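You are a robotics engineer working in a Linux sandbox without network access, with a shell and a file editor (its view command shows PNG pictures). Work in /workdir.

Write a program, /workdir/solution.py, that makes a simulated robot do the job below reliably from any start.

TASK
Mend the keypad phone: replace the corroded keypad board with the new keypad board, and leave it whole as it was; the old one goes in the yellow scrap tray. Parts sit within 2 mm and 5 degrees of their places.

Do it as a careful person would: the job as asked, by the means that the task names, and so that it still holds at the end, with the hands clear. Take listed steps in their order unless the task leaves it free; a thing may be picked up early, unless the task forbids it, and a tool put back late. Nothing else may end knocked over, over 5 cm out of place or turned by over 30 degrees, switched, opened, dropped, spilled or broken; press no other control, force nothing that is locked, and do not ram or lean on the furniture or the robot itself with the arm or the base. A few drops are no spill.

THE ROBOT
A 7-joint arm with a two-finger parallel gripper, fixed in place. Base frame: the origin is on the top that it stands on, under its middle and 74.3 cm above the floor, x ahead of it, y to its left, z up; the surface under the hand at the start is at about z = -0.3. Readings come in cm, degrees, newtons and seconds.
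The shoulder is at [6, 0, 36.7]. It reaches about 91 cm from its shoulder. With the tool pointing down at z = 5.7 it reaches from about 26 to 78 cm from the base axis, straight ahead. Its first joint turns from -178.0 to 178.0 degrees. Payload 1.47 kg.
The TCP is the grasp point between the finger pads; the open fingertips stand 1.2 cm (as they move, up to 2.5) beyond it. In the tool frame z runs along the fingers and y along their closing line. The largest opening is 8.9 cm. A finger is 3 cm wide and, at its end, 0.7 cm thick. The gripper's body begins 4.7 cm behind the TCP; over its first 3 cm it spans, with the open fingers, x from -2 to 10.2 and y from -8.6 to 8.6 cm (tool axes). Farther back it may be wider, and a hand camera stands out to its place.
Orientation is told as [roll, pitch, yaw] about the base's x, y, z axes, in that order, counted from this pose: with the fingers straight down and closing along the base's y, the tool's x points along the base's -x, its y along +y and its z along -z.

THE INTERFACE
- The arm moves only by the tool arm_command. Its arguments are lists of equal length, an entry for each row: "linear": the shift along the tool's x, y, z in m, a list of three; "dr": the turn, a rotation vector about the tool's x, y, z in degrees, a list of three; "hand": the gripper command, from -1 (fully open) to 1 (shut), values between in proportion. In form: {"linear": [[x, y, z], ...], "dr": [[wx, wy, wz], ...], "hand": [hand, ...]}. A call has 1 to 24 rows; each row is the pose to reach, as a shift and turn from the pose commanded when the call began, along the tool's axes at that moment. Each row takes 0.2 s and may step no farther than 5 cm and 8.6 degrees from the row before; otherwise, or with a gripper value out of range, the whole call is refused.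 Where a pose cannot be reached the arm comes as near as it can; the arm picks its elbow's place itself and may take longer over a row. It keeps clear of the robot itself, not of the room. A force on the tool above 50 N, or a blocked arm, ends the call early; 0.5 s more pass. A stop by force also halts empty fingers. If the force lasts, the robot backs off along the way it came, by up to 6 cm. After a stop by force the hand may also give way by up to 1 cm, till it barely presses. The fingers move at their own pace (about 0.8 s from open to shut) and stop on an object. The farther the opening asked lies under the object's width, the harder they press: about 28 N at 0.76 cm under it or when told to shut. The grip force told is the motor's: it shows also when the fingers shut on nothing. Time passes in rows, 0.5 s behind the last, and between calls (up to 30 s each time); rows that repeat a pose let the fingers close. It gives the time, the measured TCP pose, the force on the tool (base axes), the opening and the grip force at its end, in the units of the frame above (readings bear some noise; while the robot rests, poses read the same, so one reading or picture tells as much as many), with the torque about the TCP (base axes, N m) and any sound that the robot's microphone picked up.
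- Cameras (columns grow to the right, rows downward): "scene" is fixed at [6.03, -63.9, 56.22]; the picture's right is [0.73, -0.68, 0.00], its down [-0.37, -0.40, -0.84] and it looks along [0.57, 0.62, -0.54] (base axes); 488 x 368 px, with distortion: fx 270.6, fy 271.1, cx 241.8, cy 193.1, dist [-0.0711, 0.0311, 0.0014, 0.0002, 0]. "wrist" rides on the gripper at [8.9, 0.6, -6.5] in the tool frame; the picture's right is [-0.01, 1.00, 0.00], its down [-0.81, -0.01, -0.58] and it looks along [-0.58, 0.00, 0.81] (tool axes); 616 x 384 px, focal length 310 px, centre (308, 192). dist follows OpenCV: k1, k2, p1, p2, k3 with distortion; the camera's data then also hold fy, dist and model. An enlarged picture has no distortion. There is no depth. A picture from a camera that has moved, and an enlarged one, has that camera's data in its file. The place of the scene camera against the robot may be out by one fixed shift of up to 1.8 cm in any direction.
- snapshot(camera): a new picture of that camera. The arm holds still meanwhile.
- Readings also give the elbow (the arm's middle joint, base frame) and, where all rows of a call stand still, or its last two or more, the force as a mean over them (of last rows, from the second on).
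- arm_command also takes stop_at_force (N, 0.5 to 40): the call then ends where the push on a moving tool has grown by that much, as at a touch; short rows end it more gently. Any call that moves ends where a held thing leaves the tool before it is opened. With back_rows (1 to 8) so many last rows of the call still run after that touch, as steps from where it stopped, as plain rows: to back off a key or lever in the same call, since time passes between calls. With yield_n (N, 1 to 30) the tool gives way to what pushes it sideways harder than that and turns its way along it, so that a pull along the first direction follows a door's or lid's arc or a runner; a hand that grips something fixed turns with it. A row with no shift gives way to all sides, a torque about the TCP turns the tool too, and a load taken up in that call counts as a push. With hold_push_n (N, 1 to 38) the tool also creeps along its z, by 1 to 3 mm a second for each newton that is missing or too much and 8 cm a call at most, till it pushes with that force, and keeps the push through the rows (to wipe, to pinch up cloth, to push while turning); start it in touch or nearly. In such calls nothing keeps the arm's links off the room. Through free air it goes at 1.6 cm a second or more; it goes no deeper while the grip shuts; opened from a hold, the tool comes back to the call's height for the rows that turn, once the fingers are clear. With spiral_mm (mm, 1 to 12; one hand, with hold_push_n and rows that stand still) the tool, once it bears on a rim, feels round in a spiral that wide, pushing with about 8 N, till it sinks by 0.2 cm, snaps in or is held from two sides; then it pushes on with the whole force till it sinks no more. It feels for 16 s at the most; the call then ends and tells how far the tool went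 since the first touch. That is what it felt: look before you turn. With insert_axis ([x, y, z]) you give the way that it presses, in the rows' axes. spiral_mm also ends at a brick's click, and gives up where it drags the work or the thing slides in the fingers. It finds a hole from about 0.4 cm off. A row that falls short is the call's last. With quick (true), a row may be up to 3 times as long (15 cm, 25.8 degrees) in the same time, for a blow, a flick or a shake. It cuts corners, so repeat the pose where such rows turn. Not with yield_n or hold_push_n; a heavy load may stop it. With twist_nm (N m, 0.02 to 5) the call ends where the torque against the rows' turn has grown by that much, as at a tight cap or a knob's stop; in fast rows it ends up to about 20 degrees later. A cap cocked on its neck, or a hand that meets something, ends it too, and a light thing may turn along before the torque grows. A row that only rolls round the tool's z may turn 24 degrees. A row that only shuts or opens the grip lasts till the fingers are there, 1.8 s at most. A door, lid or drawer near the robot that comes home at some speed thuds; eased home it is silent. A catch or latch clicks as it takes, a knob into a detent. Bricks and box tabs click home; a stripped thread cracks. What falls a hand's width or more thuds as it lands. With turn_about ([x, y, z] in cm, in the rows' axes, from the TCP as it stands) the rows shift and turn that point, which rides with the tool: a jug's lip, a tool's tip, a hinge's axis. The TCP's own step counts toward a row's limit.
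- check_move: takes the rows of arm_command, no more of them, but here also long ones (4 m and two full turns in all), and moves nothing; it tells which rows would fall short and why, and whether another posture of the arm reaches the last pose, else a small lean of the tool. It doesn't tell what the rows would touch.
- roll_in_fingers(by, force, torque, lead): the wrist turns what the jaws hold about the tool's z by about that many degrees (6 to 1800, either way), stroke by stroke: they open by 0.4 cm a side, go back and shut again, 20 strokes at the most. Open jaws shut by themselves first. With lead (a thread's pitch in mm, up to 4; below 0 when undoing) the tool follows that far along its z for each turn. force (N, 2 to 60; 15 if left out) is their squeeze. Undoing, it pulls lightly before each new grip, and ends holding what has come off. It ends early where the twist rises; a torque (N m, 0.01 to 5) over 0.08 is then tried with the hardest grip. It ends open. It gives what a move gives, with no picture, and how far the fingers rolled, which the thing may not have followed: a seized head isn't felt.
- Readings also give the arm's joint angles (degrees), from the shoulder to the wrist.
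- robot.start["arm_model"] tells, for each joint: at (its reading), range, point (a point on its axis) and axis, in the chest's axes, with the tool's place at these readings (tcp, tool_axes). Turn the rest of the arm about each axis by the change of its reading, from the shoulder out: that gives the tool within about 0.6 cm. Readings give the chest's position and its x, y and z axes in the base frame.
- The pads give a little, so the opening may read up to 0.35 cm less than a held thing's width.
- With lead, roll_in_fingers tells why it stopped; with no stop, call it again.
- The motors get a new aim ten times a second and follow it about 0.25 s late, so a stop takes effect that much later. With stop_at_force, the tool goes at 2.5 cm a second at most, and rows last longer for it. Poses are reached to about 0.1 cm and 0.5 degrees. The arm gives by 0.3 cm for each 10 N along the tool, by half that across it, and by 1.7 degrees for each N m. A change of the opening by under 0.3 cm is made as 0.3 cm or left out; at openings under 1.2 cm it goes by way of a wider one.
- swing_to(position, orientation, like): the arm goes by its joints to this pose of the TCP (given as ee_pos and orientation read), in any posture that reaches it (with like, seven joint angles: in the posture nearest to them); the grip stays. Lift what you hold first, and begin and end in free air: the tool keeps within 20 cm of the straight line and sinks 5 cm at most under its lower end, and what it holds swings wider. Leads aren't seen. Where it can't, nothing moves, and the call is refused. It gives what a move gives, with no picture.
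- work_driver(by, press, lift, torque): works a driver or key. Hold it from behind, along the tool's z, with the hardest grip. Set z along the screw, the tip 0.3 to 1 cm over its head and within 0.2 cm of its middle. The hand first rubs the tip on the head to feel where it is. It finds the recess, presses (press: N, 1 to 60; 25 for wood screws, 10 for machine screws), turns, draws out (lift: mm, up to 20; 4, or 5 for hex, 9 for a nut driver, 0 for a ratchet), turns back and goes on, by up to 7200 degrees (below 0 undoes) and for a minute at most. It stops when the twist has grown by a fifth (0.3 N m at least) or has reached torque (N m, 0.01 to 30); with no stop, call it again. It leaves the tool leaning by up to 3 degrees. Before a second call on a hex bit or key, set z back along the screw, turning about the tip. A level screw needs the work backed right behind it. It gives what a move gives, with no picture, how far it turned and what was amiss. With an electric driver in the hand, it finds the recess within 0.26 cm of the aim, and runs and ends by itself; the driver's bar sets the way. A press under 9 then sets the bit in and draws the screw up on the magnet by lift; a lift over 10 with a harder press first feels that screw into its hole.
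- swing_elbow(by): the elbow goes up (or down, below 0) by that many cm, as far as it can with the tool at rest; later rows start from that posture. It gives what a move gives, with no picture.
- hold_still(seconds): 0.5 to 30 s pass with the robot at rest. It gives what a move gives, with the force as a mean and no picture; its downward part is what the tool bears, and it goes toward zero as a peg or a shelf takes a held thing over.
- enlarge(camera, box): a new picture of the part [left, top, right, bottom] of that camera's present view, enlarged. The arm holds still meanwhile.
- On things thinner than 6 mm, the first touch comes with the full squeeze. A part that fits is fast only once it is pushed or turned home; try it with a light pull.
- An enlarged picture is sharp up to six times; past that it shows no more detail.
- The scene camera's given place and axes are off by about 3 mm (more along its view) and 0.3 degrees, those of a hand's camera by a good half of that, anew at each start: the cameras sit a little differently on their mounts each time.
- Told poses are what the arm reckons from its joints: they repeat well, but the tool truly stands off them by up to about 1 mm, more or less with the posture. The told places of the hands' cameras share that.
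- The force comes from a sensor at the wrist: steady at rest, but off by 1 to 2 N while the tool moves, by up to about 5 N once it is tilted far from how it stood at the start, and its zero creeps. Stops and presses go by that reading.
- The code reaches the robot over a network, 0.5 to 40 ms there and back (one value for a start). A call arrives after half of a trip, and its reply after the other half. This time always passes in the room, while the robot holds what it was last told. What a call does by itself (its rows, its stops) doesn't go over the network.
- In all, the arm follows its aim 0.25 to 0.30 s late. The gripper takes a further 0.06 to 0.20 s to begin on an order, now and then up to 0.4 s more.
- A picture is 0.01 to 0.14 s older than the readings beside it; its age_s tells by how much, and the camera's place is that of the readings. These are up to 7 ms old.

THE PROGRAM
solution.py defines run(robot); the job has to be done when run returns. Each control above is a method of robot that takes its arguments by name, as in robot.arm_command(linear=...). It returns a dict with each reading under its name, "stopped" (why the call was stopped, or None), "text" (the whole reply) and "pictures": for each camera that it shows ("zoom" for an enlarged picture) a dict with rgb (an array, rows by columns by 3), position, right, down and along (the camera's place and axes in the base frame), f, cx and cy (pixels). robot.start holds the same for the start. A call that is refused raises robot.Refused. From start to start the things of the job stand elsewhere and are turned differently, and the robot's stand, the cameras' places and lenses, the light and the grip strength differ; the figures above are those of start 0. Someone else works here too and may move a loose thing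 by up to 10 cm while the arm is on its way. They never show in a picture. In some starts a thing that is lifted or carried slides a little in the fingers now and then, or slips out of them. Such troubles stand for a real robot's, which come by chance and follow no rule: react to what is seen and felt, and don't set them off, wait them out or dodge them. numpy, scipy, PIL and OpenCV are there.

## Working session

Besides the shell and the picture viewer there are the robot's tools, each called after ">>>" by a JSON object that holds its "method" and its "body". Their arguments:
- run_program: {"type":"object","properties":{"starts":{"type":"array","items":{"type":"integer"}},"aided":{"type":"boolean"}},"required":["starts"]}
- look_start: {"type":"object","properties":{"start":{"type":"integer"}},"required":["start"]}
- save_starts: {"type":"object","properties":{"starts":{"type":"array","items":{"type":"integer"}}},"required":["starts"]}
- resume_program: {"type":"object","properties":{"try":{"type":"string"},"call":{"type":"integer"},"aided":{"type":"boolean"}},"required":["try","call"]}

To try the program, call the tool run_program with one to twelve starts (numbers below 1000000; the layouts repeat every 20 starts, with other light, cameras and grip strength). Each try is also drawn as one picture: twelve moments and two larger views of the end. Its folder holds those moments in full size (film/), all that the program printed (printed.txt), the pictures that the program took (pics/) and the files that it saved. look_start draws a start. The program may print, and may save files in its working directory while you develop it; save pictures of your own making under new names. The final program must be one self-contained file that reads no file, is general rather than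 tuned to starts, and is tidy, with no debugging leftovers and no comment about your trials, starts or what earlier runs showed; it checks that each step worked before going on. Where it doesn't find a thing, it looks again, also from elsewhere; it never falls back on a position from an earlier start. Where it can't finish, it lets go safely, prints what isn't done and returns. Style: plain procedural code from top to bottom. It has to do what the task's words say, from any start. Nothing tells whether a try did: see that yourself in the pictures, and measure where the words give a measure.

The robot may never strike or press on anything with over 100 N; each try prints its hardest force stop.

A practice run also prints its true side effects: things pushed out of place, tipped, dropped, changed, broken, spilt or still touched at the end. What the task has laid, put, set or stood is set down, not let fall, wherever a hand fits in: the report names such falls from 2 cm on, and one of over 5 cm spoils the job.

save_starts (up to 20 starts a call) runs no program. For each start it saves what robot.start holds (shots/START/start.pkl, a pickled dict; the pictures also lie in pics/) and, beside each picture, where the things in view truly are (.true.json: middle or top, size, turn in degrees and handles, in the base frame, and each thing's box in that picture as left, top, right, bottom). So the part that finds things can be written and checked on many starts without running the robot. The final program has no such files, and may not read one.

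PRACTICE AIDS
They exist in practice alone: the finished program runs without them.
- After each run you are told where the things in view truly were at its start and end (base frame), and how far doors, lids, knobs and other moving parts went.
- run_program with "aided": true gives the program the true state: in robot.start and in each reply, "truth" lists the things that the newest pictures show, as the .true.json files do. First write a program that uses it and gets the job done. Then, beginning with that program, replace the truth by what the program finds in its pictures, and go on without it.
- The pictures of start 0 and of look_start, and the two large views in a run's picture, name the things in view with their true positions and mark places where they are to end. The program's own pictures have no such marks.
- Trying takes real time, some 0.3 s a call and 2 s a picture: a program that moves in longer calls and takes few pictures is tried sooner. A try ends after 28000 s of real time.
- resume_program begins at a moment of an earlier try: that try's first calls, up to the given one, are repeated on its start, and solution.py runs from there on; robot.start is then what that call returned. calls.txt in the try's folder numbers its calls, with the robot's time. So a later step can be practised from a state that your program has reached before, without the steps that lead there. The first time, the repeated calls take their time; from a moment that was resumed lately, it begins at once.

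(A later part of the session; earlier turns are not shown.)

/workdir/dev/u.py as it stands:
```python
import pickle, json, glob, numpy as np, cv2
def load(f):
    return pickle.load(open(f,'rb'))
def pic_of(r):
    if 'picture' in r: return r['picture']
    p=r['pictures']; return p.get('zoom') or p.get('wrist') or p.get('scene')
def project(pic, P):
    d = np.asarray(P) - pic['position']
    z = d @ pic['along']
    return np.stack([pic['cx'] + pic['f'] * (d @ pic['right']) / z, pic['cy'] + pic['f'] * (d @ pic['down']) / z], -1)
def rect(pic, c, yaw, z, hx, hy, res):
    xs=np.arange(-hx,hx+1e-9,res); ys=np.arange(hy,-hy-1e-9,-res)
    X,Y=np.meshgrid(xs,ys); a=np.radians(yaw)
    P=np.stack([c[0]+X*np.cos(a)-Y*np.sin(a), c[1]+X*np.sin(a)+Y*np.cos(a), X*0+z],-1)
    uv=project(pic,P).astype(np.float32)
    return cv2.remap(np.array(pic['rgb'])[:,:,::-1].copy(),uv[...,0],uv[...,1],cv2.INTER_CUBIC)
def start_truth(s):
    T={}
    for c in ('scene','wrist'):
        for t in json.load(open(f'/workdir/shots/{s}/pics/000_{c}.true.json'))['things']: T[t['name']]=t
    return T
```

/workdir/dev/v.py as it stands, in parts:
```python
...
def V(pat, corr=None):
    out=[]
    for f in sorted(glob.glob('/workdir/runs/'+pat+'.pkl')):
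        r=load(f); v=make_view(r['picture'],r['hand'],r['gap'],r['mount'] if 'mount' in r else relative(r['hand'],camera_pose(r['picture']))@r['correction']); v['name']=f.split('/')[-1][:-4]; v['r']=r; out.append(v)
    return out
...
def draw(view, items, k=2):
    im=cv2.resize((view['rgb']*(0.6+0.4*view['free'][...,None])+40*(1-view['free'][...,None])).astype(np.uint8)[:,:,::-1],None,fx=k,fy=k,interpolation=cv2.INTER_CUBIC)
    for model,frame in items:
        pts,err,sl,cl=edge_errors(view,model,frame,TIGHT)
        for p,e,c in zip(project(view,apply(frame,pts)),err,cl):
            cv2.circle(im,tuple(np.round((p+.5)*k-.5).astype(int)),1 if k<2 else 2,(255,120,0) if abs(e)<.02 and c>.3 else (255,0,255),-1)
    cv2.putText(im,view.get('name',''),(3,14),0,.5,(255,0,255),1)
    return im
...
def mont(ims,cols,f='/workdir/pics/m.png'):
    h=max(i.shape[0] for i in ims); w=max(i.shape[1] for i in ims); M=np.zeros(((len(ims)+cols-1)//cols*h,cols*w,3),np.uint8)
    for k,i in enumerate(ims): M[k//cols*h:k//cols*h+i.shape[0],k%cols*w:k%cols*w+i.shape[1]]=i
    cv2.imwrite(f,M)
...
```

```bash
cd /workdir && cat src/a_head.py src/b_const.py src/d_table.py src/i_run.py
```

```text
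"""Mend the keypad phone: take it apart, swap its keypad board and rebuild it.

Lengths are in cm and angles in degrees. A pose is a 4 x 4 matrix in the base frame. A thing's
own frame lies under its middle, with x towards the keypad end of the phone and z up.
"""
import itertools

import cv2
import numpy as np
from scipy.spatial.transform import Rotation

FULL_GAP = 8.9
FINGER_WIDTH = 3.0
SHOULDER_X = 6.0
TOOL_AXES = np.diag([-1.0, 1.0, -1.0])   # the tool's axes in the upright frame used for the hand
FAINT_EDGE = 2.0                         # grey levels a pixel
TIGHT = 0.04                             # how near a fitted edge lies to the pictured one
IN_PLANE = [1, 1, 1e-3, 0.01, 0.01, 10]  # how far a fit may shift and turn a pose, axis by axis
PARALLEL = [1, 1, 0.5, 0.01, 0.01, 10]
FREE = [1, 1, 0.5, 8, 8, 10]
SHEET = 0.1                              # thickness of a board and of the dome sheet
ROLL = 76                                # a tilt that tips the earpiece onto its next face
CRUISE = 4.6                             # height of the TCP over the phone's seam between places
SHELL_SIZE = (11.2, 4.7, 0.95)
BOARD_SIZE = (10.4, 4.0, 0.3)
MAT_SIZE = (15.0, 23.0, 0.42)
TRAY_SIZE = (13.9, 8.5, 2.2)
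HOLDER_BLOCKS = [(11.2, 4.7, 2.1), (14.2, 3.8, 1.8), (15.4, 7.4, 1.35), (19.4, 2.2, 0.4)]
LOOKOUT_Z = 35.0
LOOKOUTS = [(20, 36, 35), (15, 26, 35), (20, 50, 35), (0, 32, 0), (50, 38, 35), (-20, 40, 35),
            (-20, 54, 35), (50, 52, 35), (45, 32, 0), (-45, 32, 0), (80, 36, 35)]
TRIES = 30
FEELS = [(0, 0), (0, 0), (0.05, 0), (-0.05, 0), (0, 0.05), (0, -0.05)]

# Searches for a lost part: round which place, where the hand looks from, how far, at what tilts.
SEARCHES = [("last", (-4, 0), 4.4, [0]), ("last", (-7, -2), 4.4, [0, 14, 30]),
            ("last", (-4, 0), 13, [0]), ("midway", (-4, 0), 13, [0]),
            ("last", (-10, 0), 4.4, [0, 20, 40]), ("last", (0, 3), 8.5, [0, 10, 25]),
            ("midway", (-7, 0), 15, [0, 20]), ("last", (-10, -3), 13, [0, 20])]



# ---------------------------------------------------------------- the parts

def hold(height, x=0.0, pitch=0.0, turn=0.0, width=None):
    """A way to hold a part: where the fingertips go, their pitch and turn, and the width between
    them if that is not the part's whole width. At a steep pitch their corners bite at a low edge.
    """
    return dict(height=height, x=x, pitch=pitch, turn=turn, width=width, bite=pitch >= 20)


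# Each part at its nominal size.
#   faces: its edge model and size when upright and, if it can tumble, on its other faces
#   seen: the share of its edges that shows that it is there
#   seat: its x and z in the phone; depth: how far it sinks past the tops of its guides
#   play, proud: how far it may stand beside and above its seat
#   spare: its rest on the spare mat; slack: how far off its rest it may lie
#   holds: in its seat, on its rest, and then those to try wherever else it lies
#   room, squeeze: how much wider and narrower than the held width the jaws go
#   soft: it bends, so it takes only the lightest grip
#   sink: how far the hand may go on past the part's place to feel it land
#   cruise: the least height of the TCP over the phone's seam between its seat and its rest
RIGID = dict(squeeze=0.25, soft=False, sink=0.4, play=0.15, proud=0.15, slack=1.2, seen=0.5,
             cruise=3.4)
SOFT = dict(RIGID, squeeze=0.085, soft=True)
BOARD = dict(RIGID, seat=(0, 0.3), depth=0.45, room=0.7, seen=0.4,
             holds=[hold(-0.26), hold(-0.4), hold(-0.2), hold(0.11, -0.1, 20, width=3.65),
                    hold(-0.2, 2.8), hold(-0.2, -2.8)])
PARTS = {
    "front shell": dict(
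        RIGID, faces=[(shell_model(), SHELL_SIZE)], seat=(0, 0), depth=1.0, proud=0.5,
        spare=(0, 7.7), room=1.1, squeeze=0.9, cruise=4.2,
        holds=[hold(0.16, x) for x in (0, 0, 0, 2.5, -2.5)] + [hold(0.55)]),
    "keymat": dict(
        SOFT, faces=[(keymat_model(), (4.6, 3.8, 0.5))], seat=(2.75, 0.52), depth=0.3,
        spare=(-3.75, -0.33), room=0.8, sink=0.05,
        holds=[hold(height, 0.2, width=3.27) for height in (0.2, 0.17, 0.2, 0.2, 0.2)]),
    "dome sheet": dict(
        SOFT, faces=[(dome_model(), (4.6, 3.8, 0.12))], seen=0.42, seat=(2.75, 0.42), depth=0.6,
        spare=(3.75, -0.33), room=0.6, sink=-0.14, play=0.22,
        holds=[hold(0, pitch=60), hold(-0.18)] * 3),
    "display": dict(
        RIGID, faces=[(display_model(), (4.2, 3.4, 0.35))], seat=(-2.0, 0.42), depth=0.22,
        room=0.8, holds=[hold(0.05)] * 2 + [hold(0.05, x, turn=turn) for x in (0, 1.3, -1.3)
                                            for turn in (0, 90)]),
    "earpiece": dict(
        RIGID, faces=[(earpiece_model(), (0.7, 1.4, 0.35)), dark_block(0.66, 1.4, 0.35, 0.12),
                      dark_block(0.35, 1.39, 0.7, 0)], seat=(-4.64, 0.42), depth=0.2, room=0.6,
        holds=[hold(0.165, -0.25, -11)]
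        + [hold(0.1, -0.25, -11, turn) for turn in (0, 0, 180, 90, 270)]
        + [hold(0.1, x, -11, turn) for x, turn in ((0.3, 90), (0.3, 270), (0.1, 0), (0.1, 180))]),
    "old board": dict(BOARD, faces=[(board_model(), BOARD_SIZE)], slack=2.8),
    "new board": dict(BOARD, faces=[(np.vstack([board_model(), contacts_model()]), BOARD_SIZE)]),
}
ON_BOARD = ["earpiece", "display", "dome sheet", "keymat"]


# ---------------------------------------------------------------- the job

def survey(arm):
    """Find the phone, the spare mat, the scrap tray and the new board."""
    find_phone(arm)
    parts = arm["parts"] = parts_in(arm["phone"], arm["scale"])
    arm["mat"], arm["stretch"] = find_mat(arm)
    parts["old board"]["rest"] = find_tray(arm)
    board = parts["new board"]
    board["at"] = find_new_board(arm)
    locate(arm, board, doubt=0.17)  # its contacts alone would also fit it end for end
    board["rest"] = board["at"]


def rest_for(arm, part):
    """A part's own rest on the spare mat, or else the nearest clear spot in front of the phone."""
    if "spare" in part:
        return arm["mat"] @ pose(*(part["spare"] * arm["stretch"]))
    nearest = -7.5 if part["name"] == "earpiece" else -12.5
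    spots = [table_top(arm) @ pose(x, nearest - y) for y in (0, 3, 6) for x in (-5, -6.5, -2, 1, 4)]
    return min(spots, key=lambda spot: crowding(arm, part, spot, 2.2))


def take_apart(arm):
    """Lay aside the front shell and all that sits on the old board."""
    parts = arm["parts"]
    arm["board"] = parts["old board"]
    for name in ["front shell"] + ON_BOARD[::-1]:
        if name in arm.get('skip', ()): continue #D
        parts[name]["rest"] = rest_for(arm, parts[name])
        transfer(arm, parts[name], "rest")
        arm["mat"] = level(arm["mat"], parts["front shell"]["at"][2, 3])


def scrap_board(arm):
    """Lay the old board in the scrap tray."""
    transfer(arm, arm["parts"]["old board"], "rest")


def rebuild(arm):
    """Seat the new board and the parts on it, then check those that still show once more."""
    arm["board"] = arm["parts"]["new board"]
    for name in ON_BOARD:
        if name != "keymat":
            seat_board(arm)
        transfer(arm, arm["parts"][name], "seat")
    check_board(arm)
    for name in ("earpiece", "display", "keymat"):
        transfer(arm, arm["parts"][name], "seat")


def close_shell(arm):
    """Put the shell on and press it, harder each time, until it stands as low as at the start."""
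    shell = arm["parts"]["front shell"]
    transfer(arm, shell, "seat")
    checkpoint(arm, 'press') #D
    for force in (12, 20, 28, 35, 40, 40):
        over_shell(arm)
        touch(arm, 2.2, 2.0)
        touch(arm, 2.2, force)
        brief(arm, 'press') #D
        glide(arm, raised(arm["aim"], 2.5), 0.4)
        proud = feel_shell(arm) - arm["phone"][2, 3]
        locate(arm, shell)
        log('SHELL', force, proud, P(relative(shell['seat'], shell['at']))) #D
        if proud < 0.06 and max(apart(shell, shell["seat"], shell["at"])) < 0.15:
            return
    raise RuntimeError("the front shell did not snap shut")


def run(robot):
    steps = [("find the things", survey), ("take the phone apart", take_apart),
             ("scrap the old board", scrap_board), ("rebuild it on the new board", rebuild),
             ("close the shell", close_shell)]
    arm = connect(robot)
    if '_STATE' in globals(): arm, steps = restore(robot), steps[_STATE['_step']:] #D
    try:
        while steps:
            _N['step'] = 5 - len(steps) #D
            steps[0][1](arm)
            steps.pop(0)
        print("The phone is mended and the corroded board is in the scrap tray.")
    except (RuntimeError, robot.Refused) as problem:
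        print(f"Stopped: {problem}. Not done: {', '.join(name for name, _ in steps)}.")
        if arm["load"]:
            let_go(arm, arm["aim"][2, 3] - tip_length(arm["gap"]) - table_top(arm)[2, 3])
    glide(arm, raised(arm["aim"], min(15, LOOKOUT_Z - arm["aim"][2, 3])))
```

```bash
cd /workdir && sed -n '608,632p' runs/054_start304/calls.txt | cut -c1-260; cat src/f_motion.py
```

```text
608 856.5 s arm_command
609 857.5 s hold_still
610 857.5 s enlarge
611 858.4 s arm_command
612 859.9 s arm_command
613 860.9 s hold_still
614 862.5 s arm_command
615 864.2 s arm_command
616 865.0 s arm_command
617 866.4 s arm_command
618 867.4 s hold_still
619 867.4 s enlarge
620 868.6 s arm_command
621 869.6 s hold_still
622 869.7 s enlarge
623 870.6 s arm_command
624 871.7 s hold_still
625 871.7 s enlarge
626 876.9 s arm_command
627 879.1 s arm_command
628 880.1 s hold_still
629 880.1 s snapshot
630 881.1 s hold_still
631 881.2 s enlarge
632 882.6 s hold_still


# ---------------------------------------------------------------- moving the arm

def hand_pose(reading):
    return pose(*reading["ee_pos"], *reading["orientation"][::-1])


def connect(robot):
    """All that is known of the arm: its commanded pose and opening, readings and camera."""
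    hand = hand_pose(robot.start)
    arm = {"robot": robot, "aim": hand, "gap": robot.start["finger_gap"], "reading": robot.start,
           "load": None, "mount": relative(hand, camera_pose(robot.start["pictures"]["wrist"]))}
    arm["lens"] = look(arm)
    return arm


def bearing(frame):
    return np.degrees(np.arctan2(frame[1, 3], frame[0, 3] - SHOULDER_X))


def wrist_angle(hand):
    """About where the last joint stands for this pose of the hand."""
    return wrap(bearing(hand) - angles(hand)[0] - 180.0)


def rows_for(arm, path):
    steps = np.array([offset(arm["aim"], frame) for frame in path])
    return {"linear": (steps[:, :3] @ TOOL_AXES / 100).tolist(),
            "dr": np.degrees(steps[:, 3:] @ TOOL_AXES).tolist(),
            "hand": [float(np.clip(1 - 2 * arm["gap"] / FULL_GAP, -1, 1))] * len(path)}


def in_reach(arm, path):
    return "fall short" not in arm["robot"].check_move(**rows_for(arm, path))["text"]


def follow(arm, path, **options):
    """Run through a list of poses; tells whether the last one was reached without a stop."""
    for first in range(0, len(path), 24):
        part = path[first:first + 24]
        reading = arm["reading"] = arm["robot"].arm_command(**rows_for(arm, part), **options)
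        if "out of reach" in reading["text"]:
            brief(arm, 'REACH') #D
            arm["aim"] = hand_pose(reading)
            return False
        if reading["stopped"]:
            if 'asked' not in reading['text']: brief(arm, 'STOPPED') #D
            here = hand_pose(reading)
            near = min([arm["aim"]] + part, key=lambda frame: np.abs(frame - here).sum())
            arm["aim"] = pose(*(here - near)[:3, 3]) @ near
            return False
        arm["aim"] = part[-1]
    return True


def glide(arm, target, step=3.0, **options):
    """Move in a line, easing in and out, and turn the way that the wrist's range allows."""
    start, end = (np.r_[frame[:3, 3], angles(frame)] for frame in (arm["aim"], target))
    change = end - start
    change[3] = (bearing(target) - wrist_angle(target)
                 - bearing(arm["aim"]) + wrist_angle(arm["aim"]))
    rows = max(np.linalg.norm(change[:3]) / step, np.linalg.norm(change[3:]) / 7.0)
    shares = (1 - np.cos(np.linspace(0, np.pi, int(np.pi / 2 * rows) + 2)[1:])) / 2
    return follow(arm, [pose(*(start + share * change)) for share in shares], **options)


def swing(arm, target):
    """Go by the joints, into the posture with the elbow up; in a line where that is refused."""
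    try:
        arm["reading"] = arm["robot"].swing_to(
            position=target[:3, 3].tolist(), orientation=angles(target)[::-1].tolist(),
            like=[bearing(target), 0, 0, 110, 0, 60, wrist_angle(target)])
        arm["aim"] = target
    except arm["robot"].Refused:
        log('SWING REFUSED') #D
        glide(arm, target)


def set_gap(arm, gap):
    arm["gap"] = gap
    aim = arm["aim"]
    for _ in range(3):
        if follow(arm, [aim] * 4):
            break


def rest(arm):
    arm["reading"] = arm["robot"].hold_still(seconds=0.5)


def settle(arm, target, across=0.03, height=0.05, lean=0.4, tries=30):
    """Hop on the spot until the hand, which lands a little differently each time, is in place."""
    unloaded = np.array(arm["reading"]["ft_force"])
    glide(arm, target, step=0.6)
    limits = np.r_[across, across, height, np.radians([lean, 0.5, 0.3])]
    for attempt in range(tries):
        miss = offset(hand_pose(arm["reading"]), target)
        touching = np.linalg.norm(arm["reading"]["ft_force"] - unloaded) > 2.5
        if touching or np.all(np.abs(miss) < limits * (1 + (attempt / tries) ** 2)):
            break
        better = target @ nudge(miss * [0.4, 0.4, 0.4, 0.25, 0.25, 0.25])
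        follow(arm, [raised(better, 0.2), better, better])
        arm["aim"] = target


def touch(arm, depth, force=2.0):
    """Sink by up to this depth; tells whether the tool met something."""
    count = int(depth / 0.1) + 1
    path = [raised(arm["aim"], -depth * (row + 1) / count) for row in range(count)]
    return not follow(arm, path, stop_at_force=force)


def look(arm, points=None):
    """A view from the hand camera at rest, enlarged on these points if any are given."""
    rest(arm)
    hand = hand_pose(arm["reading"])
    if points is None:
        picture = arm["robot"].snapshot(camera="wrist")["pictures"]["wrist"]
    else:
        lens = arm["lens"]
        size = np.array(lens["free"].shape[::-1])
        pixels = project(lens, apply(lens["hand"] @ np.linalg.inv(hand), points))
        half = size / 2 * np.clip(((np.ptp(pixels, axis=0) + 20) / size).max(), 1 / 6, 0.9)
        middle = np.clip((pixels.min(0) + pixels.max(0)) / 2, half, size - half)
        box = np.r_[middle - half, middle + half].round().astype(int).tolist()
        picture = arm["robot"].enlarge(camera="wrist", box=box)["pictures"]["zoom"]
    return make_view(picture, hand, arm["reading"]["finger_gap"], arm["mount"])
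```

```bash
cd /workdir && ls runs/054_start304/ | sed -n '105,125p'; ls runs/054_start304/pics | sed -n '1,6p'; ls runs/054_start304/pics | wc -l; cat dev/v.py | head -50; sed -n '1,200p' src/g_find.py
```

```text
105_earpiece_insp.pkl
106_earpiece_insp.pkl
107_earpiece_pick.pkl
108_earpiece_insp.pkl
109_earpiece_insp.pkl
110_earpiece_insp.pkl
111_earpiece_pick.pkl
112_earpiece_put.pkl
113_earpiece_insp.pkl
114_earpiece_insp.pkl
115_earpiece_insp.pkl
116_earpiece_seek.pkl
117_earpiece_seek.pkl
118_earpiece_seek.pkl
119_earpiece_seek.pkl
120_earpiece_seek.pkl
121_earpiece_seek.pkl
122_earpiece_seek.pkl
123_earpiece_seek.pkl
124_earpiece_insp.pkl
125_earpiece_insp.pkl
000_scene.json
000_scene.png
000_wrist.json
000_wrist.png
002_wrist.json
002_wrist.png
712
import sys; sys.path.insert(0,'/workdir/dev')
from u import load, pic_of, glob
for f in sorted(glob.glob('/workdir/src/*.py')): exec(compile(open(f).read(),f,'exec'))
np.set_printoptions(precision=3,suppress=True,linewidth=150)
def V(pat, corr=None):
    out=[]
    for f in sorted(glob.glob('/workdir/runs/'+pat+'.pkl')):
        r=load(f); v=make_view(r['picture'],r['hand'],r['gap'],r['mount'] if 'mount' in r else relative(r['hand'],camera_pose(r['picture']))@r['correction']); v['name']=f.split('/')[-1][:-4]; v['r']=r; out.append(v)
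    return out
def P(f): return np.r_[f[:3,3],angles(f)]
def draw(view, items, k=2):
    im=cv2.resize((view['rgb']*(0.6+0.4*view['free'][...,None])+40*(1-view['free'][...,None])).astype(np.uint8)[:,:,::-1],None,fx=k,fy=k,interpolation=cv2.INTER_CUBIC)
    for model,frame in items:
        pts,err,sl,cl=edge_errors(view,model,frame,TIGHT)
        for p,e,c in zip(project(view,apply(frame,pts)),err,cl):
            cv2.circle(im,tuple(np.round((p+.5)*k-.5).astype(int)),1 if k<2 else 2,(255,120,0) if abs(e)<.02 and c>.3 else (255,0,255),-1)
    cv2.putText(im,view.get('name',''),(3,14),0,.5,(255,0,255),1)
    return im
def grid(view, frame, hx, hy, cell, s=1):
    im,_=plan_view(view,frame,max(hx,hy)*s,cell*s); n=len(im)//2; im=im.astype(np.uint8)[:,:,::-1].copy(); o=im.copy()
    for t in np.arange(-20,20,.5):
        k=int(round(n+t/cell)); col=(255,255,0) if t%1==0 else (255,0,255)
        cv2.line(o,(k,0),(k,2*n),col,1); cv2.line(o,(0,k),(2*n,k),col,1)
    im=cv2.addWeighted(im,.7,o,.3,0); a,b=int(hx/cell),int(hy/cell)
    return im[n-b:n+b,n-a:n+a]
def mont(ims,cols,f='/workdir/pics/m.png'):
    h=max(i.shape[0] for i in ims); w=max(i.shape[1] for i in ims); M=np.zeros(((len(ims)+cols-1)//cols*h,cols*w,3),np.uint8)
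    for k,i in enumerate(ims): M[k//cols*h:k//cols*h+i.shape[0],k%cols*w:k%cols*w+i.shape[1]]=i
    cv2.imwrite(f,M)
def refine(groups, fn, par, fixed=(), iters=10, w0=.12, spread=(1,1,1,.2,.2,10)):
    """groups: list of [views, frame, scale]; fn(**par)->model"""
    names=[k for k in par if k not in fixed]; par=dict(par); p0=dict(par); n=len(names)
    st=[g[1] for g in groups]
    for w in np.r_[np.geomspace(w0,TIGHT,iters),TIGHT,TIGHT]:
        M=fn(**par); dM=[fn(**{**par,k:par[k]+1e-7}) for k in names]; rows=[]
        for gi,(vs,f,s) in enumerate(groups):
            for v in vs:
                pts,err,sl,cl=edge_errors(v,scaled(M,s),f,w)
                allp,sh=seen_edges(scaled(M,s),f,v); sh&=sample(v['free'],project(v,apply(f,allp))[None])[0]>.99
                J=np.zeros((len(err),n+6*len(groups)))
                for j,m in enumerate(dM):
                    if m.shape!=M.shape: continue
                    d=(seen_edges(scaled(m,s),f,v)[0]-allp)[sh]/1e-7
                    J[:,j]=((d@f[:3,:3].T)*sl).sum(1)
                J[:,n+6*gi:n+6*gi+6]=pose_slopes(pts,sl,f); rows.append((J,err,cl))
        sp=np.r_[np.full(n,.3),np.tile(np.r_[spread[:3],np.radians(spread[3:])],len(groups))]
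        dr=np.r_[[par[k]-p0[k] for k in names],np.concatenate([offset(a,g[1]) for a,g in zip(st,groups)])]
        step=robust_step(*map(np.concatenate,zip(*rows)),w,dr,sp)
        for j,k in enumerate(names): par[k]+=step[j]
        for gi,g in enumerate(groups): g[1]=g[1]@nudge(step[n+6*gi:n+6*gi+6])


# ---------------------------------------------------------------- finding things

def corners(frame, size, margin=0.0):
    return apply(frame, [(x * (size[0] / 2 + margin), y * (size[1] / 2 + margin), z * size[2])
                         for x in (-1, 1) for y in (-1, 1) for z in (0, 1)])


def extent(model):
    return np.abs(model[:, :3]).max(0) * [2, 2, 1]


def best_matches(view, models, guesses, reach, arc, cell, count=1):
    found = [(score, frame, model) for model in models for guess in guesses
             for score, frame in search(view, model, guess, reach, arc, cell, count)]
    return sorted(found, key=lambda match: -match[0])


def hunt(arm, name, models, guess, arc, least):
    """Search from high above, from one lookout after another; gives the pose and its model."""
    lookouts = [pose(SHOULDER_X, yaw=angle) @ pose(radius, 0, LOOKOUT_Z, 180, pitch)
                for angle, radius, pitch in LOOKOUTS]
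    for lookout in lookouts:
        if np.abs(lookout - arm["aim"]).max() > 1:
            glide(arm, raised(arm["aim"], LOOKOUT_Z + 3 - arm["aim"][2, 3]))
            swing(arm, lookout)
        view = look(arm)
        under = pose(*view["camera"][:2, 3], guess[2, 3], angles(guess)[0])
        middling = models[len(models) // 2]
        for _, frame in search(view, middling, under, 32, arc, 0.25, 3):
            if "phone" in arm and np.linalg.norm((frame - arm["phone"])[:2, 3]) < 6:
                continue
            close = look(arm, corners(frame, extent(middling), 2.5))
            score, frame, model = best_matches(close, models, [frame], 1.2, 5, 0.08)[0]
            log('hunt', name, round(_, 2), round(score, 2), P(frame)[:4]) #D
            if score > least:
                return frame, model
    raise RuntimeError(f"the {name} was not found")


def facing(*frames):
    """No turn, or a half turn of the hand where the wrist's range calls for it at these poses."""
    return min(pose(), pose(yaw=180),
               key=lambda turn: max(162, *(abs(wrist_angle(frame @ turn)) for frame in frames)))


def camera_outward(frame):
    """The pose, turned by half where that brings the hand's camera to the far side."""
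    return min(frame, frame @ pose(yaw=180), key=lambda hand: abs(wrist_angle(hand)))


def awkward(arm):
    """Whether the elbow has sunk or the wrist has flipped, as a leaning grip may leave them."""
    _, _, upper_arm, _, forearm, wrist, _ = arm["reading"]["joint angles"]
    return tilt(arm["aim"]) < 15 and (abs(upper_arm) > 45 or abs(forearm) > 100 or wrist < -25)


def travel(arm, target, step=3.0, cruise=CRUISE):
    """Go up, across and carefully down to a pose; tells whether it was reached."""
    phone = arm["phone"]
    if awkward(arm) and not arm["load"]:
        log('UNWIND', arm['reading']['joint angles']) #D
        glide(arm, level(arm["aim"], LOOKOUT_Z))
    if arm["aim"][2, 3] > phone[2, 3] + 22:
        above = pose(*phone[:2, 3], arm["aim"][2, 3], bearing(phone) + 180)
        swing(arm, above)
        glide(arm, level(above, phone[2, 3] + 14))
    if np.linalg.norm((target - arm["aim"])[:2, 3]) > 1 or tilt(relative(arm["aim"], target)) > 15:
        here, there = (raised(end, max(0, phone[2, 3] + cruise - end[2, 3]))
                       for end in (arm["aim"], target))
        risen = distance(here, arm["aim"]) < 0.01 or glide(arm, here, step)
        if (arm["load"] and not risen) or not glide(arm, there, step):
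            return False
    return np.abs(target - arm["aim"]).max() < 0.01 or glide(arm, target, 0.8, stop_at_force=6)


def find_phone(arm):
    """Find the phone, and learn from it the size of the parts and how the camera is mounted."""
    sizes = [scaled(shell_model(), size) for size in np.linspace(0.91, 1.09, 7)]
    arm["phone"], model = hunt(arm, "phone", sizes, pose(z=1.8), 180, 0.78)
    scale = extent(model)[0] / extent(shell_model())[0]
    rough = arm["phone"]
    hands = [rough @ pose(yaw=90 * quarter) for quarter in range(4)]
    views = []
    for index, hand in enumerate(sorted(hands, key=wrist_angle)):
        hand = hand @ pose(yaw=wrist_angle(hand) - np.clip(wrist_angle(hand), -140, 140))
        for height in (16, 7) if index % 2 == 0 else (7, 16):
            travel(arm, raised(hand, height))
            view = look(arm, corners(rough, extent(model), 0.5 if views else 2.0))
            guesses = [raised(rough, z) for z in ((0,) if views else np.linspace(-1.5, 1.5, 7))]
            _, found, model = best_matches(view, [model], guesses, 1.5, 4, 0.07)[0]
            rough, score = fit([view], model, found, [1, 1, 1, 0.5, 0.5, 10])
            log('cal', round(score, 2), P(rough)) #D
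            view["found"] = rough
            if score > 0.5:
                views.append(view)
    if len(views) < 5:
        raise RuntimeError("the phone could not be measured")
    phone, arm["scale"], mount = calibrate(views, shell_model(), level(rough), scale, arm["mount"])
    arm["phone"] = level(phone)
    error = feel_shell(arm) - phone[2, 3]
    log('CAL', P(phone), arm["scale"], P(relative(arm["mount"], mount)), 'touch', error) #D
    arm["mount"] = raised(mount, error)
    arm["phone"] = raised(arm["phone"], error)


def over_shell(arm):
    """Bring the fingertips just over the shell's two long edges, clear of the keys and window."""
    set_gap(arm, 3.3 * arm["scale"])
    top = SHELL_SIZE[2] * arm["scale"] + tip_length(arm["gap"])
    hand = arm["phone"] @ pose(x=-0.7 * arm["scale"], z=top) @ facing(arm["phone"])
    travel(arm, raised(hand, 1.2))
    return top


def feel_shell(arm):
    """The height of the foot of the shell on the phone, by a light touch on its top."""
    top = over_shell(arm)
    if not touch(arm, 2.2):
        raise RuntimeError("the shell was not felt where it was seen")
    rest(arm)
    brief(arm, 'felt') #D
    height = arm["reading"]["ee_pos"][2] - top
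    glide(arm, raised(arm["aim"], 2))
    return height


def find_mat(arm):
    """The pose of the tops of the spare mat's rests, and how the mat is stretched."""
    sizes = np.linspace(0.925, 1.075, 5)
    models = [scaled(mat_model(), x, y) for x in sizes for y in sizes]
    guess = raised(arm["phone"], -0.93 * arm["scale"])
    mat, model = hunt(arm, "spare mat", models, guess, 12, 0.58)
    return mat, extent(model)[:2] / extent(mat_model())[:2]


def table_top(arm):
    return raised(arm["phone"], -2.1 * arm["scale"])


def find_tray(arm):
    """The pose of the scrap tray's floor."""
    model = scaled(tray_model(), arm["scale"])
    return raised(hunt(arm, "scrap tray", [model], table_top(arm), 90, 0.78)[0], 0.4)


def find_new_board(arm):
    """Find the board that lies outside the phone and has clean contacts."""
    model = arm["parts"]["new board"]["model"]
    return hunt(arm, "new board", [model], raised(arm["phone"], -arm["scale"]), 180, 0.68)[0]
```

```bash
cd /workdir && cat > dev/t31.py <<'E'
exec(open('/workdir/dev/v.py').read())
vs=[]
for p in ('111','112','113','114','115','116'): vs+=V('054_start304/'+p+'_*')
mont([draw(v,[],1) for v in vs],2)
E
python dev/t31.py
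```

```text
(no output)
```

View /workdir/pics/m.png

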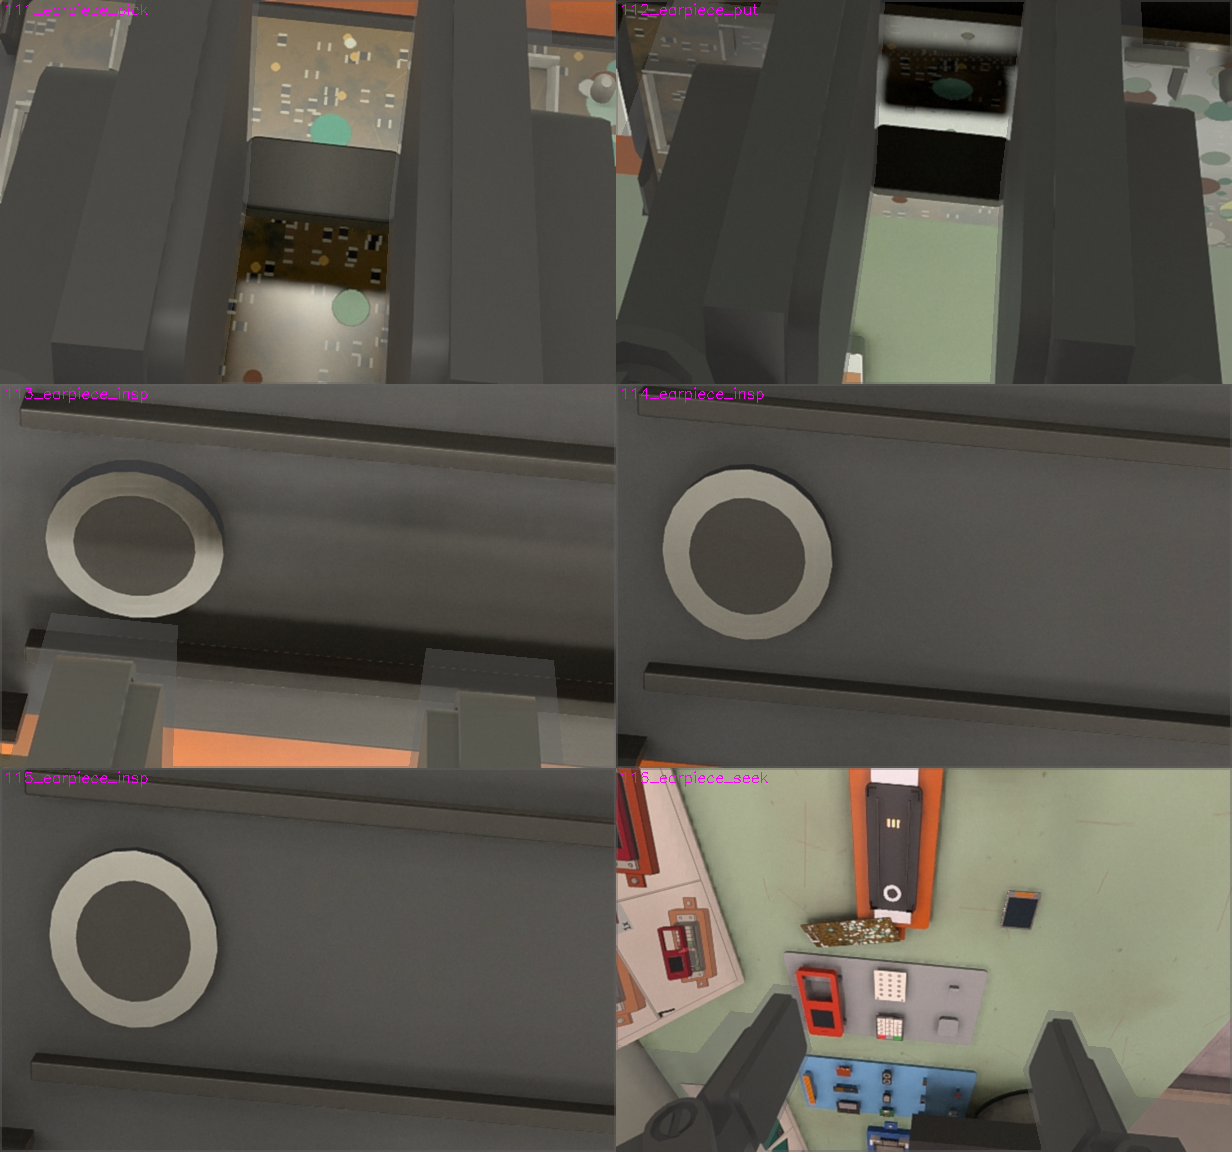

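```bash
cd /workdir && bash dev/L 054_start311 'HARNESS|newly|SOUGHT|TRANSFER earp|DRAG|BLOCKED|TRUE oblong earp|ROLL|SLIP|clearances|REACH|FAILED|STOPPED|Stopped' | sed 's/np.float64//g' | cut -c1-200 | head -40; echo; bash dev/L 054_start317 'HARNESS|newly|SOUGHT|TRANSFER earp|DRAG|BLOCKED|TRUE oblong earp|ROLL|SLIP' | cut -c1-200 | tail -8; echo;  bash dev/L 054_start301 'HARNESS|newly|SOUGHT|TRANSFER earp|DRAG|BLOCKED|TRUE oblong earp|ROLL|SLIP' | cut -c1-200 | tail -6; cat dev/m.py
```

```text
[199|46] PICK FAILED dome sheet bite binds
[365|70] STOPPED [43.1, 27.4, 5.48] [.2, -.2, -134.0] F [.5, -.3, -.2] gap 2.79 grip .2 ['stopped in row 14: the held thing left the tool; t']
[365|70] CARRY STOPPED
[396|80] TRUE oblong earpiece [51.9, 18.6, 2.7] [.7, 1.5, .4] -134.0 0 [2.6, 2.9]
[396|80] TRANSFER earpiece rest 0 [-2.912 7.465 2.671 -.118 . -.] False
[414|82] TRUE oblong earpiece [51.9, 18.7, 3.8] [.7, 1.5, .4] -133.0 1 [3.6, 4.0]
[433|86] TRUE oblong earpiece [44.5, 21.8, .1] [.7, 1.5, .4] -133.0 0 [-.1, .3]
[433|86] TRANSFER earpiece rest 1 [.061 -.04 .013 .836 . .] True
[442|89] TRUE oblong earpiece [44.5, 21.8, .1] [.7, 1.5, .4] -133.0 0 [-.1, .3]
[442|89] TRANSFER earpiece seat 0 [2.911 -7.549 -2.614 1.359 . .] False
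[451|90] BLOCKED [44.16, 21.6, 4.54] [-.5, -11.0, -132.5] F [-.2, -1.1, 3.2] gap 2.08 grip .1 ['stopped in row 4: the force on the tool changed by']
[461|93] TRUE oblong earpiece [44.5, 21.8, .1] [.7, 1.5, .4] -133.0 0 [-.1, .3]
[461|93] TRANSFER earpiece seat 1 [2.943 -7.53 -2.621 1.531 -. .] False
[472|96] TRUE oblong earpiece [44.5, 21.8, .1] [.7, 1.5, .4] -133.0 0 [-.1, .3]
[472|96] TRANSFER earpiece seat 2 [2.95 -7.547 -2.636 .831 . .] False
[484|99] TRUE oblong earpiece [44.5, 21.8, .1] [.7, 1.5, .4] -133.0 0 [-.1, .3]
[484|99] TRANSFER earpiece seat 3 [2.942 -7.528 -2.629 1.871 . .] False
[495|102] TRUE oblong earpiece [44.5, 21.8, .1] [.7, 1.5, .4] -133.0 0 [-.1, .3]
[495|102] TRANSFER earpiece seat 4 [2.957 -7.551 -2.647 .945 . .] False
[506|105] TRUE oblong earpiece [44.5, 21.8, .1] [.7, 1.5, .4] -133.0 0 [-.1, .3]
[506|105] TRANSFER earpiece seat 5 [2.931 -7.536 -2.641 1.338 . .] False
[517|108] TRUE oblong earpiece [44.5, 21.8, .1] [.7, 1.5, .4] -133.0 0 [-.1, .3]
[517|108] TRANSFER earpiece seat 6 [2.96 -7.553 -2.667 1.582 . .] False
[528|111] TRUE oblong earpiece [44.5, 21.8, .1] [.7, 1.5, .4] -133.0 0 [-.1, .3]
[528|111] TRANSFER earpiece seat 7 [2.931 -7.542 -2.65 .677 . -.] False
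[539|114] TRUE oblong earpiece [44.5, 21.8, .1] [.7, 1.5, .4] -133.0 0 [-.1, .3]
[539|114] TRANSFER earpiece seat 8 [2.948 -7.541 -2.648 .894 . -.] False
[550|117] TRUE oblong earpiece [44.5, 21.8, .1] [.7, 1.5, .4] -133.0 0 [-.1, .3]
[550|117] TRANSFER earpiece seat 9 [2.919 -7.55 -2.638 1.718 . .] False
[561|120] TRUE oblong earpiece [44.5, 21.8, .1] [.7, 1.5, .4] -133.0 0 [-.1, .3]
[561|120] TRANSFER earpiece seat 10 [2.95 -7.548 -2.647 .705 . .] False
[572|123] TRUE oblong earpiece [44.5, 21.8, .1] [.7, 1.5, .4] -133.0 0 [-.1, .3]
[572|123] TRANSFER earpiece seat 11 [2.951 -7.549 -2.649 1.106 . .] False
[583|126] TRUE oblong earpiece [44.5, 21.8, .1] [.7, 1.5, .4] -133.0 0 [-.1, .3]
[583|126] TRANSFER earpiece seat 12 [2.962 -7.54 -2.655 1.565 . .] False
[594|129] TRUE oblong earpiece [44.5, 21.8, .1] [.7, 1.5, .4] -133.0 0 [-.1, .3]
[594|129] TRANSFER earpiece seat 13 [2.921 -7.538 -2.634 .96 . .] False
[605|132] TRUE oblong earpiece [44.5, 21.8, .1] [.7, 1.5, .4] -133.0 0 [-.1, .3]
[605|132] TRANSFER earpiece seat 14 [2.954 -7.547 -2.652 1.009 -. .] False
[616|135] TRUE oblong earpiece [44.5, 21.8, .1] [.7, 1.5, .4] -133.0 0 [-.1, .3]

[480|108] TRUE oblong earpiece [53.1, 17.0, 1.7] [.6, 1.4, .3] 44.0 0 [1.6, 1.9]
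[480|108] TRANSFER earpiece rest 0 [.336 7.454 2.582 .469 . -.] False
[502|112] TRUE oblong earpiece [53.0, 17.0, 1.7] [.6, 1.4, .3] 44.0 0 [1.6, 1.9]
[502|112] TRANSFER earpiece rest 1 [.341 7.44 2.598 -.114 . -.] False
[511|113] TRUE oblong earpiece [53.0, 17.0, 2.8] [.6, 1.4, .3] 44.0 0 [2.7, 3.0]
[514|113] HARNESS DROP rest -.44 -2.53
[525|116] TRUE oblong earpiece [44.1, 27.0, -.3] [.6, 1.4, .3] -52.0 90 [-.6, .0]
[529|117] newly dark .2 [45.263 27.054 .339 -146.05 . .]

[921|183] TRUE oblong earpiece [49.6, 28.7, -.1] [.7, 1.4, .4] 52.0 0 [-.3, .1]
[921|183] TRANSFER earpiece seat 0 [-.306 -7.518 -2.546 .222 -. -.] False
[944|185] TRUE oblong earpiece [49.6, 28.7, 1.0] [.7, 1.4, .4] 52.0 0 [.9, 1.2]
[948|185] HARNESS DROP seat -1.12 -4.42
[959|188] TRUE oblong earpiece [46.0, 31.5, .3] [.7, 1.4, .4] -111.0 0 [.1, .4]
[963|189] newly dark .1 [46.62 32.468 1.006 -113.407 . .]
_SEED=7
import random as _random, time as _time
_put = put; _H = {'armed': False, 'n': 0}; _T0=_time.time()
def put(arm, part, held, goal):
    if _H['armed'] and part['name'] == 'earpiece' and goal in ('seat', 'rest'):
        _H['armed'] = False; _H['n'] += 1
        rnd = _random.Random(str((round(arm['scale'], 3), _H['n'], _SEED)))
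        x, y = rnd.uniform(-1.2, 1.2), -rnd.uniform(0.5, 4.8)
        c = part['seat'] @ pose(x, y, 1.1, rnd.uniform(-20, 20))
        travel(arm, c @ np.linalg.inv(held), 1.5, part['cruise'])
        glide(arm, raised(c @ pose(pitch=rnd.uniform(-14, 0), roll=rnd.uniform(-15, 15)) @ np.linalg.inv(held), 1.0), 1.5)
        set_gap(arm, part['width'] + .8); log('HARNESS DROP', goal, round(x, 2), round(y, 2))
        part['at'] = level(c, table_top(arm)[2, 3] + 0.4) @ pose(rnd.uniform(-1, 1), rnd.uniform(-2, 2))
        return let_go(arm)
    return _put(arm, part, held, goal)
_locate = locate
def locate(arm, part, doubt=0.0):
    if _time.time()-_T0>3600: raise RuntimeError('harness time')
    _locate(arm, part, doubt)
def scrap_board(arm):
    for goal in ('seat', 'rest') * 20:
        if _time.time()-_T0>2400: break
        _H['armed'] = True
        transfer(arm, arm['parts']['earpiece'], goal)
    raise RuntimeError('harness done')
```

```bash
cd /workdir && bash dev/L 054_start305 'HARNESS|newly|SOUGHT|TRANSFER earp|DRAG|dragged|BLOCKED|TRUE oblong earp|ROLL|SLIP|clearances|REACH|FAILED|STOPPED|Stopped' | sed 's/np.float64//g' | cut -c1-170 | sed -n '8,60p'; grep -n "def board_model" -A22 src/d_shapes.py
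```

```text
[518|97] PICK FAILED dome sheet bite binds
[568|101] PICK FAILED dome sheet bite binds
[632|112] PICK FAILED dome sheet bite 
[675|116] PICK FAILED dome sheet bite binds
[830|147] TRUE oblong earpiece [52.3, 22.7, 2.2] [.6, 1.3, .3] -135.0 0 [2.1, 2.4]
[830|147] TRANSFER earpiece rest 0 [.651 7.461 2.34 -.238 . .] False
[842|148] STOPPED [51.87, 22.25, 5.11] [.0, -11.0, -134.5] F [.8, .3, .8] gap 1.12 grip .8 ['stopped in row 4: the held thing left the tool; th']
[843|148] PICK FAILED earpiece 
[854|151] TRUE oblong earpiece [52.2, 22.7, 2.2] [.6, 1.3, .3] -135.0 0 [2.1, 2.4]
[854|151] TRANSFER earpiece rest 1 [.697 7.424 2.351 -.086 . -.] False
[871|152] TRUE oblong earpiece [52.2, 22.8, 3.3] [.6, 1.3, .3] -134.0 3 [3.1, 3.5]
[889|156] TRUE oblong earpiece [47.4, 28.5, -.1] [.6, 1.3, .3] -133.0 0 [-.3, .0]
[889|156] TRANSFER earpiece rest 2 [-.014 -.087 -.007 1.006 -. -.] True
[898|159] TRUE oblong earpiece [47.4, 28.5, -.1] [.6, 1.3, .3] -133.0 0 [-.3, .0]
[898|159] TRANSFER earpiece seat 0 [-.725 -7.564 -2.34 .598 . .] False
[912|161] TRUE oblong earpiece [47.4, 28.5, 1.0] [.6, 1.3, .3] -133.0 0 [.8, 1.1]
[916|161] HARNESS DROP seat .69 -3.39
[927|164] TRUE oblong earpiece [49.4, 24.6, 4.3] [.6, 1.3, .3] -143.0 13 [4.0, 4.6]
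[931|165] newly dark .51 [50.943 24.955 1.08 -144.033 . .]
[955|175] SOUGHT earpiece [50.87 25.098 1.105 -70.136 . -.] .7 False .3
[955|175] TRUE oblong earpiece [49.4, 24.6, 4.3] [.6, 1.3, .3] -143.0 13 [4.0, 4.6]
[955|175] TRANSFER earpiece seat 1 [-.704 -2.733 -1.015 64.13 . -.] False
[955|175] clearances [(-.26), (0.15), (-.55), (-.55), (-.55), (-.55), (-.36), (0.15)]
[968|176] TRUE oblong earpiece [50.8, 25.1, 2.2] [.6, 1.3, .3] -69.0 180 [2.1, 2.4]
[989|180] TRUE oblong earpiece [50.6, 20.9, 2.2] [.6, 1.3, .3] 137.0 180 [2.1, 2.4]
[989|180] TRANSFER earpiece seat 2 [2.424 .139 .015 -88.809 . -.] False
[989|180] clearances [(0.48), (0.48), (0.48), (0.48), (0.48), (0.48), (0.48), (0.48)]
[989|180] ROLL
[1005|181] TRUE oblong earpiece [50.6, 21.0, 3.4] [.6, 1.3, .3] 137.0 180 [3.2, 3.5]
[1025|185] TRUE oblong earpiece [45.3, 26.1, 5.0] [.6, 1.3, .3] 136.0 100 [4.7, 5.3]
[1029|186] newly dark .63 [46.919 14.765 1.08 135.735 . .]
[1189|253] SOUGHT earpiece [59.234 28.114 .358 104.724 -. -.] .66 False .3
[1189|253] TRUE oblong earpiece [59.1, 28.2, .4] [.6, 1.3, .3] 104.0 180 [.3, .6]
[1189|253] TRANSFER earpiece seat 3 [-8.701 1.152 -1.762 -121.01 -. -.] False
[1189|253] clearances [(-.73), (-.73), (-.73), (-.73), (-.73), (-.73), (-.73), (-.73)]
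[1189|253] DRAG earpiece [59.234 28.114 .683 -135. . .]
[1195|253] dragged [58.04, 26.81, 3.02] [.2, -11.3, -135.0] F [-.8, -.9, .2] gap .0 grip 21.8 []
[1198|253] dragged [57.73, 26.57, 2.99] [.2, -11.1, -134.9] F [.3, .3, .2] gap .0 grip 22.6 []
[1201|253] dragged [57.33, 26.09, 2.57] [.2, -11.1, -135.0] F [.7, .2, .1] gap .0 grip 22.6 []
[1204|253] dragged [57.03, 25.86, 2.55] [.2, -10.8, -134.9] F [2.3, 2.5, 3.1] gap .0 grip 22.6 []
[1217|256] TRUE oblong earpiece [59.0, 27.2, .0] [.6, 1.3, .3] 50.0 90 [-.3, .3]
[1222|257] newly dark .57 [46.941 14.747 1.08 104.724 . .]
[1628|420] SOUGHT earpiece [59.031 27.2 -.292 60.989 -. .] .64 False .6
[1628|420] TRUE oblong earpiece [59.0, 27.2, .0] [.6, 1.3, .3] 50.0 90 [-.3, .3]
[1628|420] TRANSFER earpiece seat 4 [-7.906 1.644 -2.412 -164.746 -. .] False
[1628|420] clearances [(-.77), (-.09), (-1.06), (-1.06), (-1.06), (-1.06), (-.87), (-.09)]
[1641|420] PICK FAILED earpiece 
[1653|423] TRUE oblong earpiece [59.1, 27.2, .0] [.6, 1.3, .3] 173.0 90 [-.3, .3]
[1653|423] TRANSFER earpiece seat 5 [-7.902 1.773 -2.349 -164.756 -. -.] False
[1653|423] clearances [(-.71), (-.03), (-.99), (-.99), (-.99), (-.99), (-.8), (-.03)]
[1663|423] STOPPED [58.58, 26.08, 2.89] [-.2, -11.0, -119.2] F [1.1, .0, .0] gap 1.04 grip .1 ['stopped in row 3: the held thing left the tool; th']
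[1664|423] PICK FAILED earpiece 
[1677|426] TRUE oblong earpiece [58.8, 27.5, .0] [.6, 1.3, .3] 23.0 90 [-.3, .3]
80:def board_model():
81-    brackets = outline(-2.0, 0, 0.32, 4.42, 3.65, 0, 1, wall=0.2)
82-    at_corners = (np.abs(brackets[:, 0] + 2.0) > 1.66) & (np.abs(brackets[:, 1]) > 1.27)
83-    return np.vstack([outline(0, 0, 0.1, 10.38, 4.0, 0.2, wall=0.03), brackets[at_corners],
84-                      outline(-4.64, 0, 0.265, 0.87, 1.61, 0, 1, wall=0.14)])
85-
86-
87-def contacts_model():
88-    return np.vstack([disc(x, y, 0.12, 0.265, 1) for x, y in key_grid(2.95)])
89-
90-
91-def mat_model():
92-    pads = [outline(x, -0.33, 0, 3.32, 2.78, 0.5, 1) for x in (-3.75, 3.75)]
93-    bars = [outline(x, 7.7, 0, 0.77, 5.42, 0.1, 1) for x in (-3.75, 3.75)]
94-    return np.vstack(pads + bars + [outline(-2.76, -7.95, 0, 3.14, 2.39, 0.5, 1),
95-                                    outline(3.95, -7.95, 0, 0.45, 1.1, 0, 1),
96-                                    outline(0, 0, -0.75, 13.55, 23.05, 0.5, 0, 0.35, pitch=0.25)])
97-
98-
99-def tray_model():
100-    return np.vstack([outline(0, 0, 2.15, 13.9, 8.46, 0.8, wall=1.9),
101-                      outline(0, 0, 2.2, 13.4, 7.9, 0.6, pitch=0.4)])
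```

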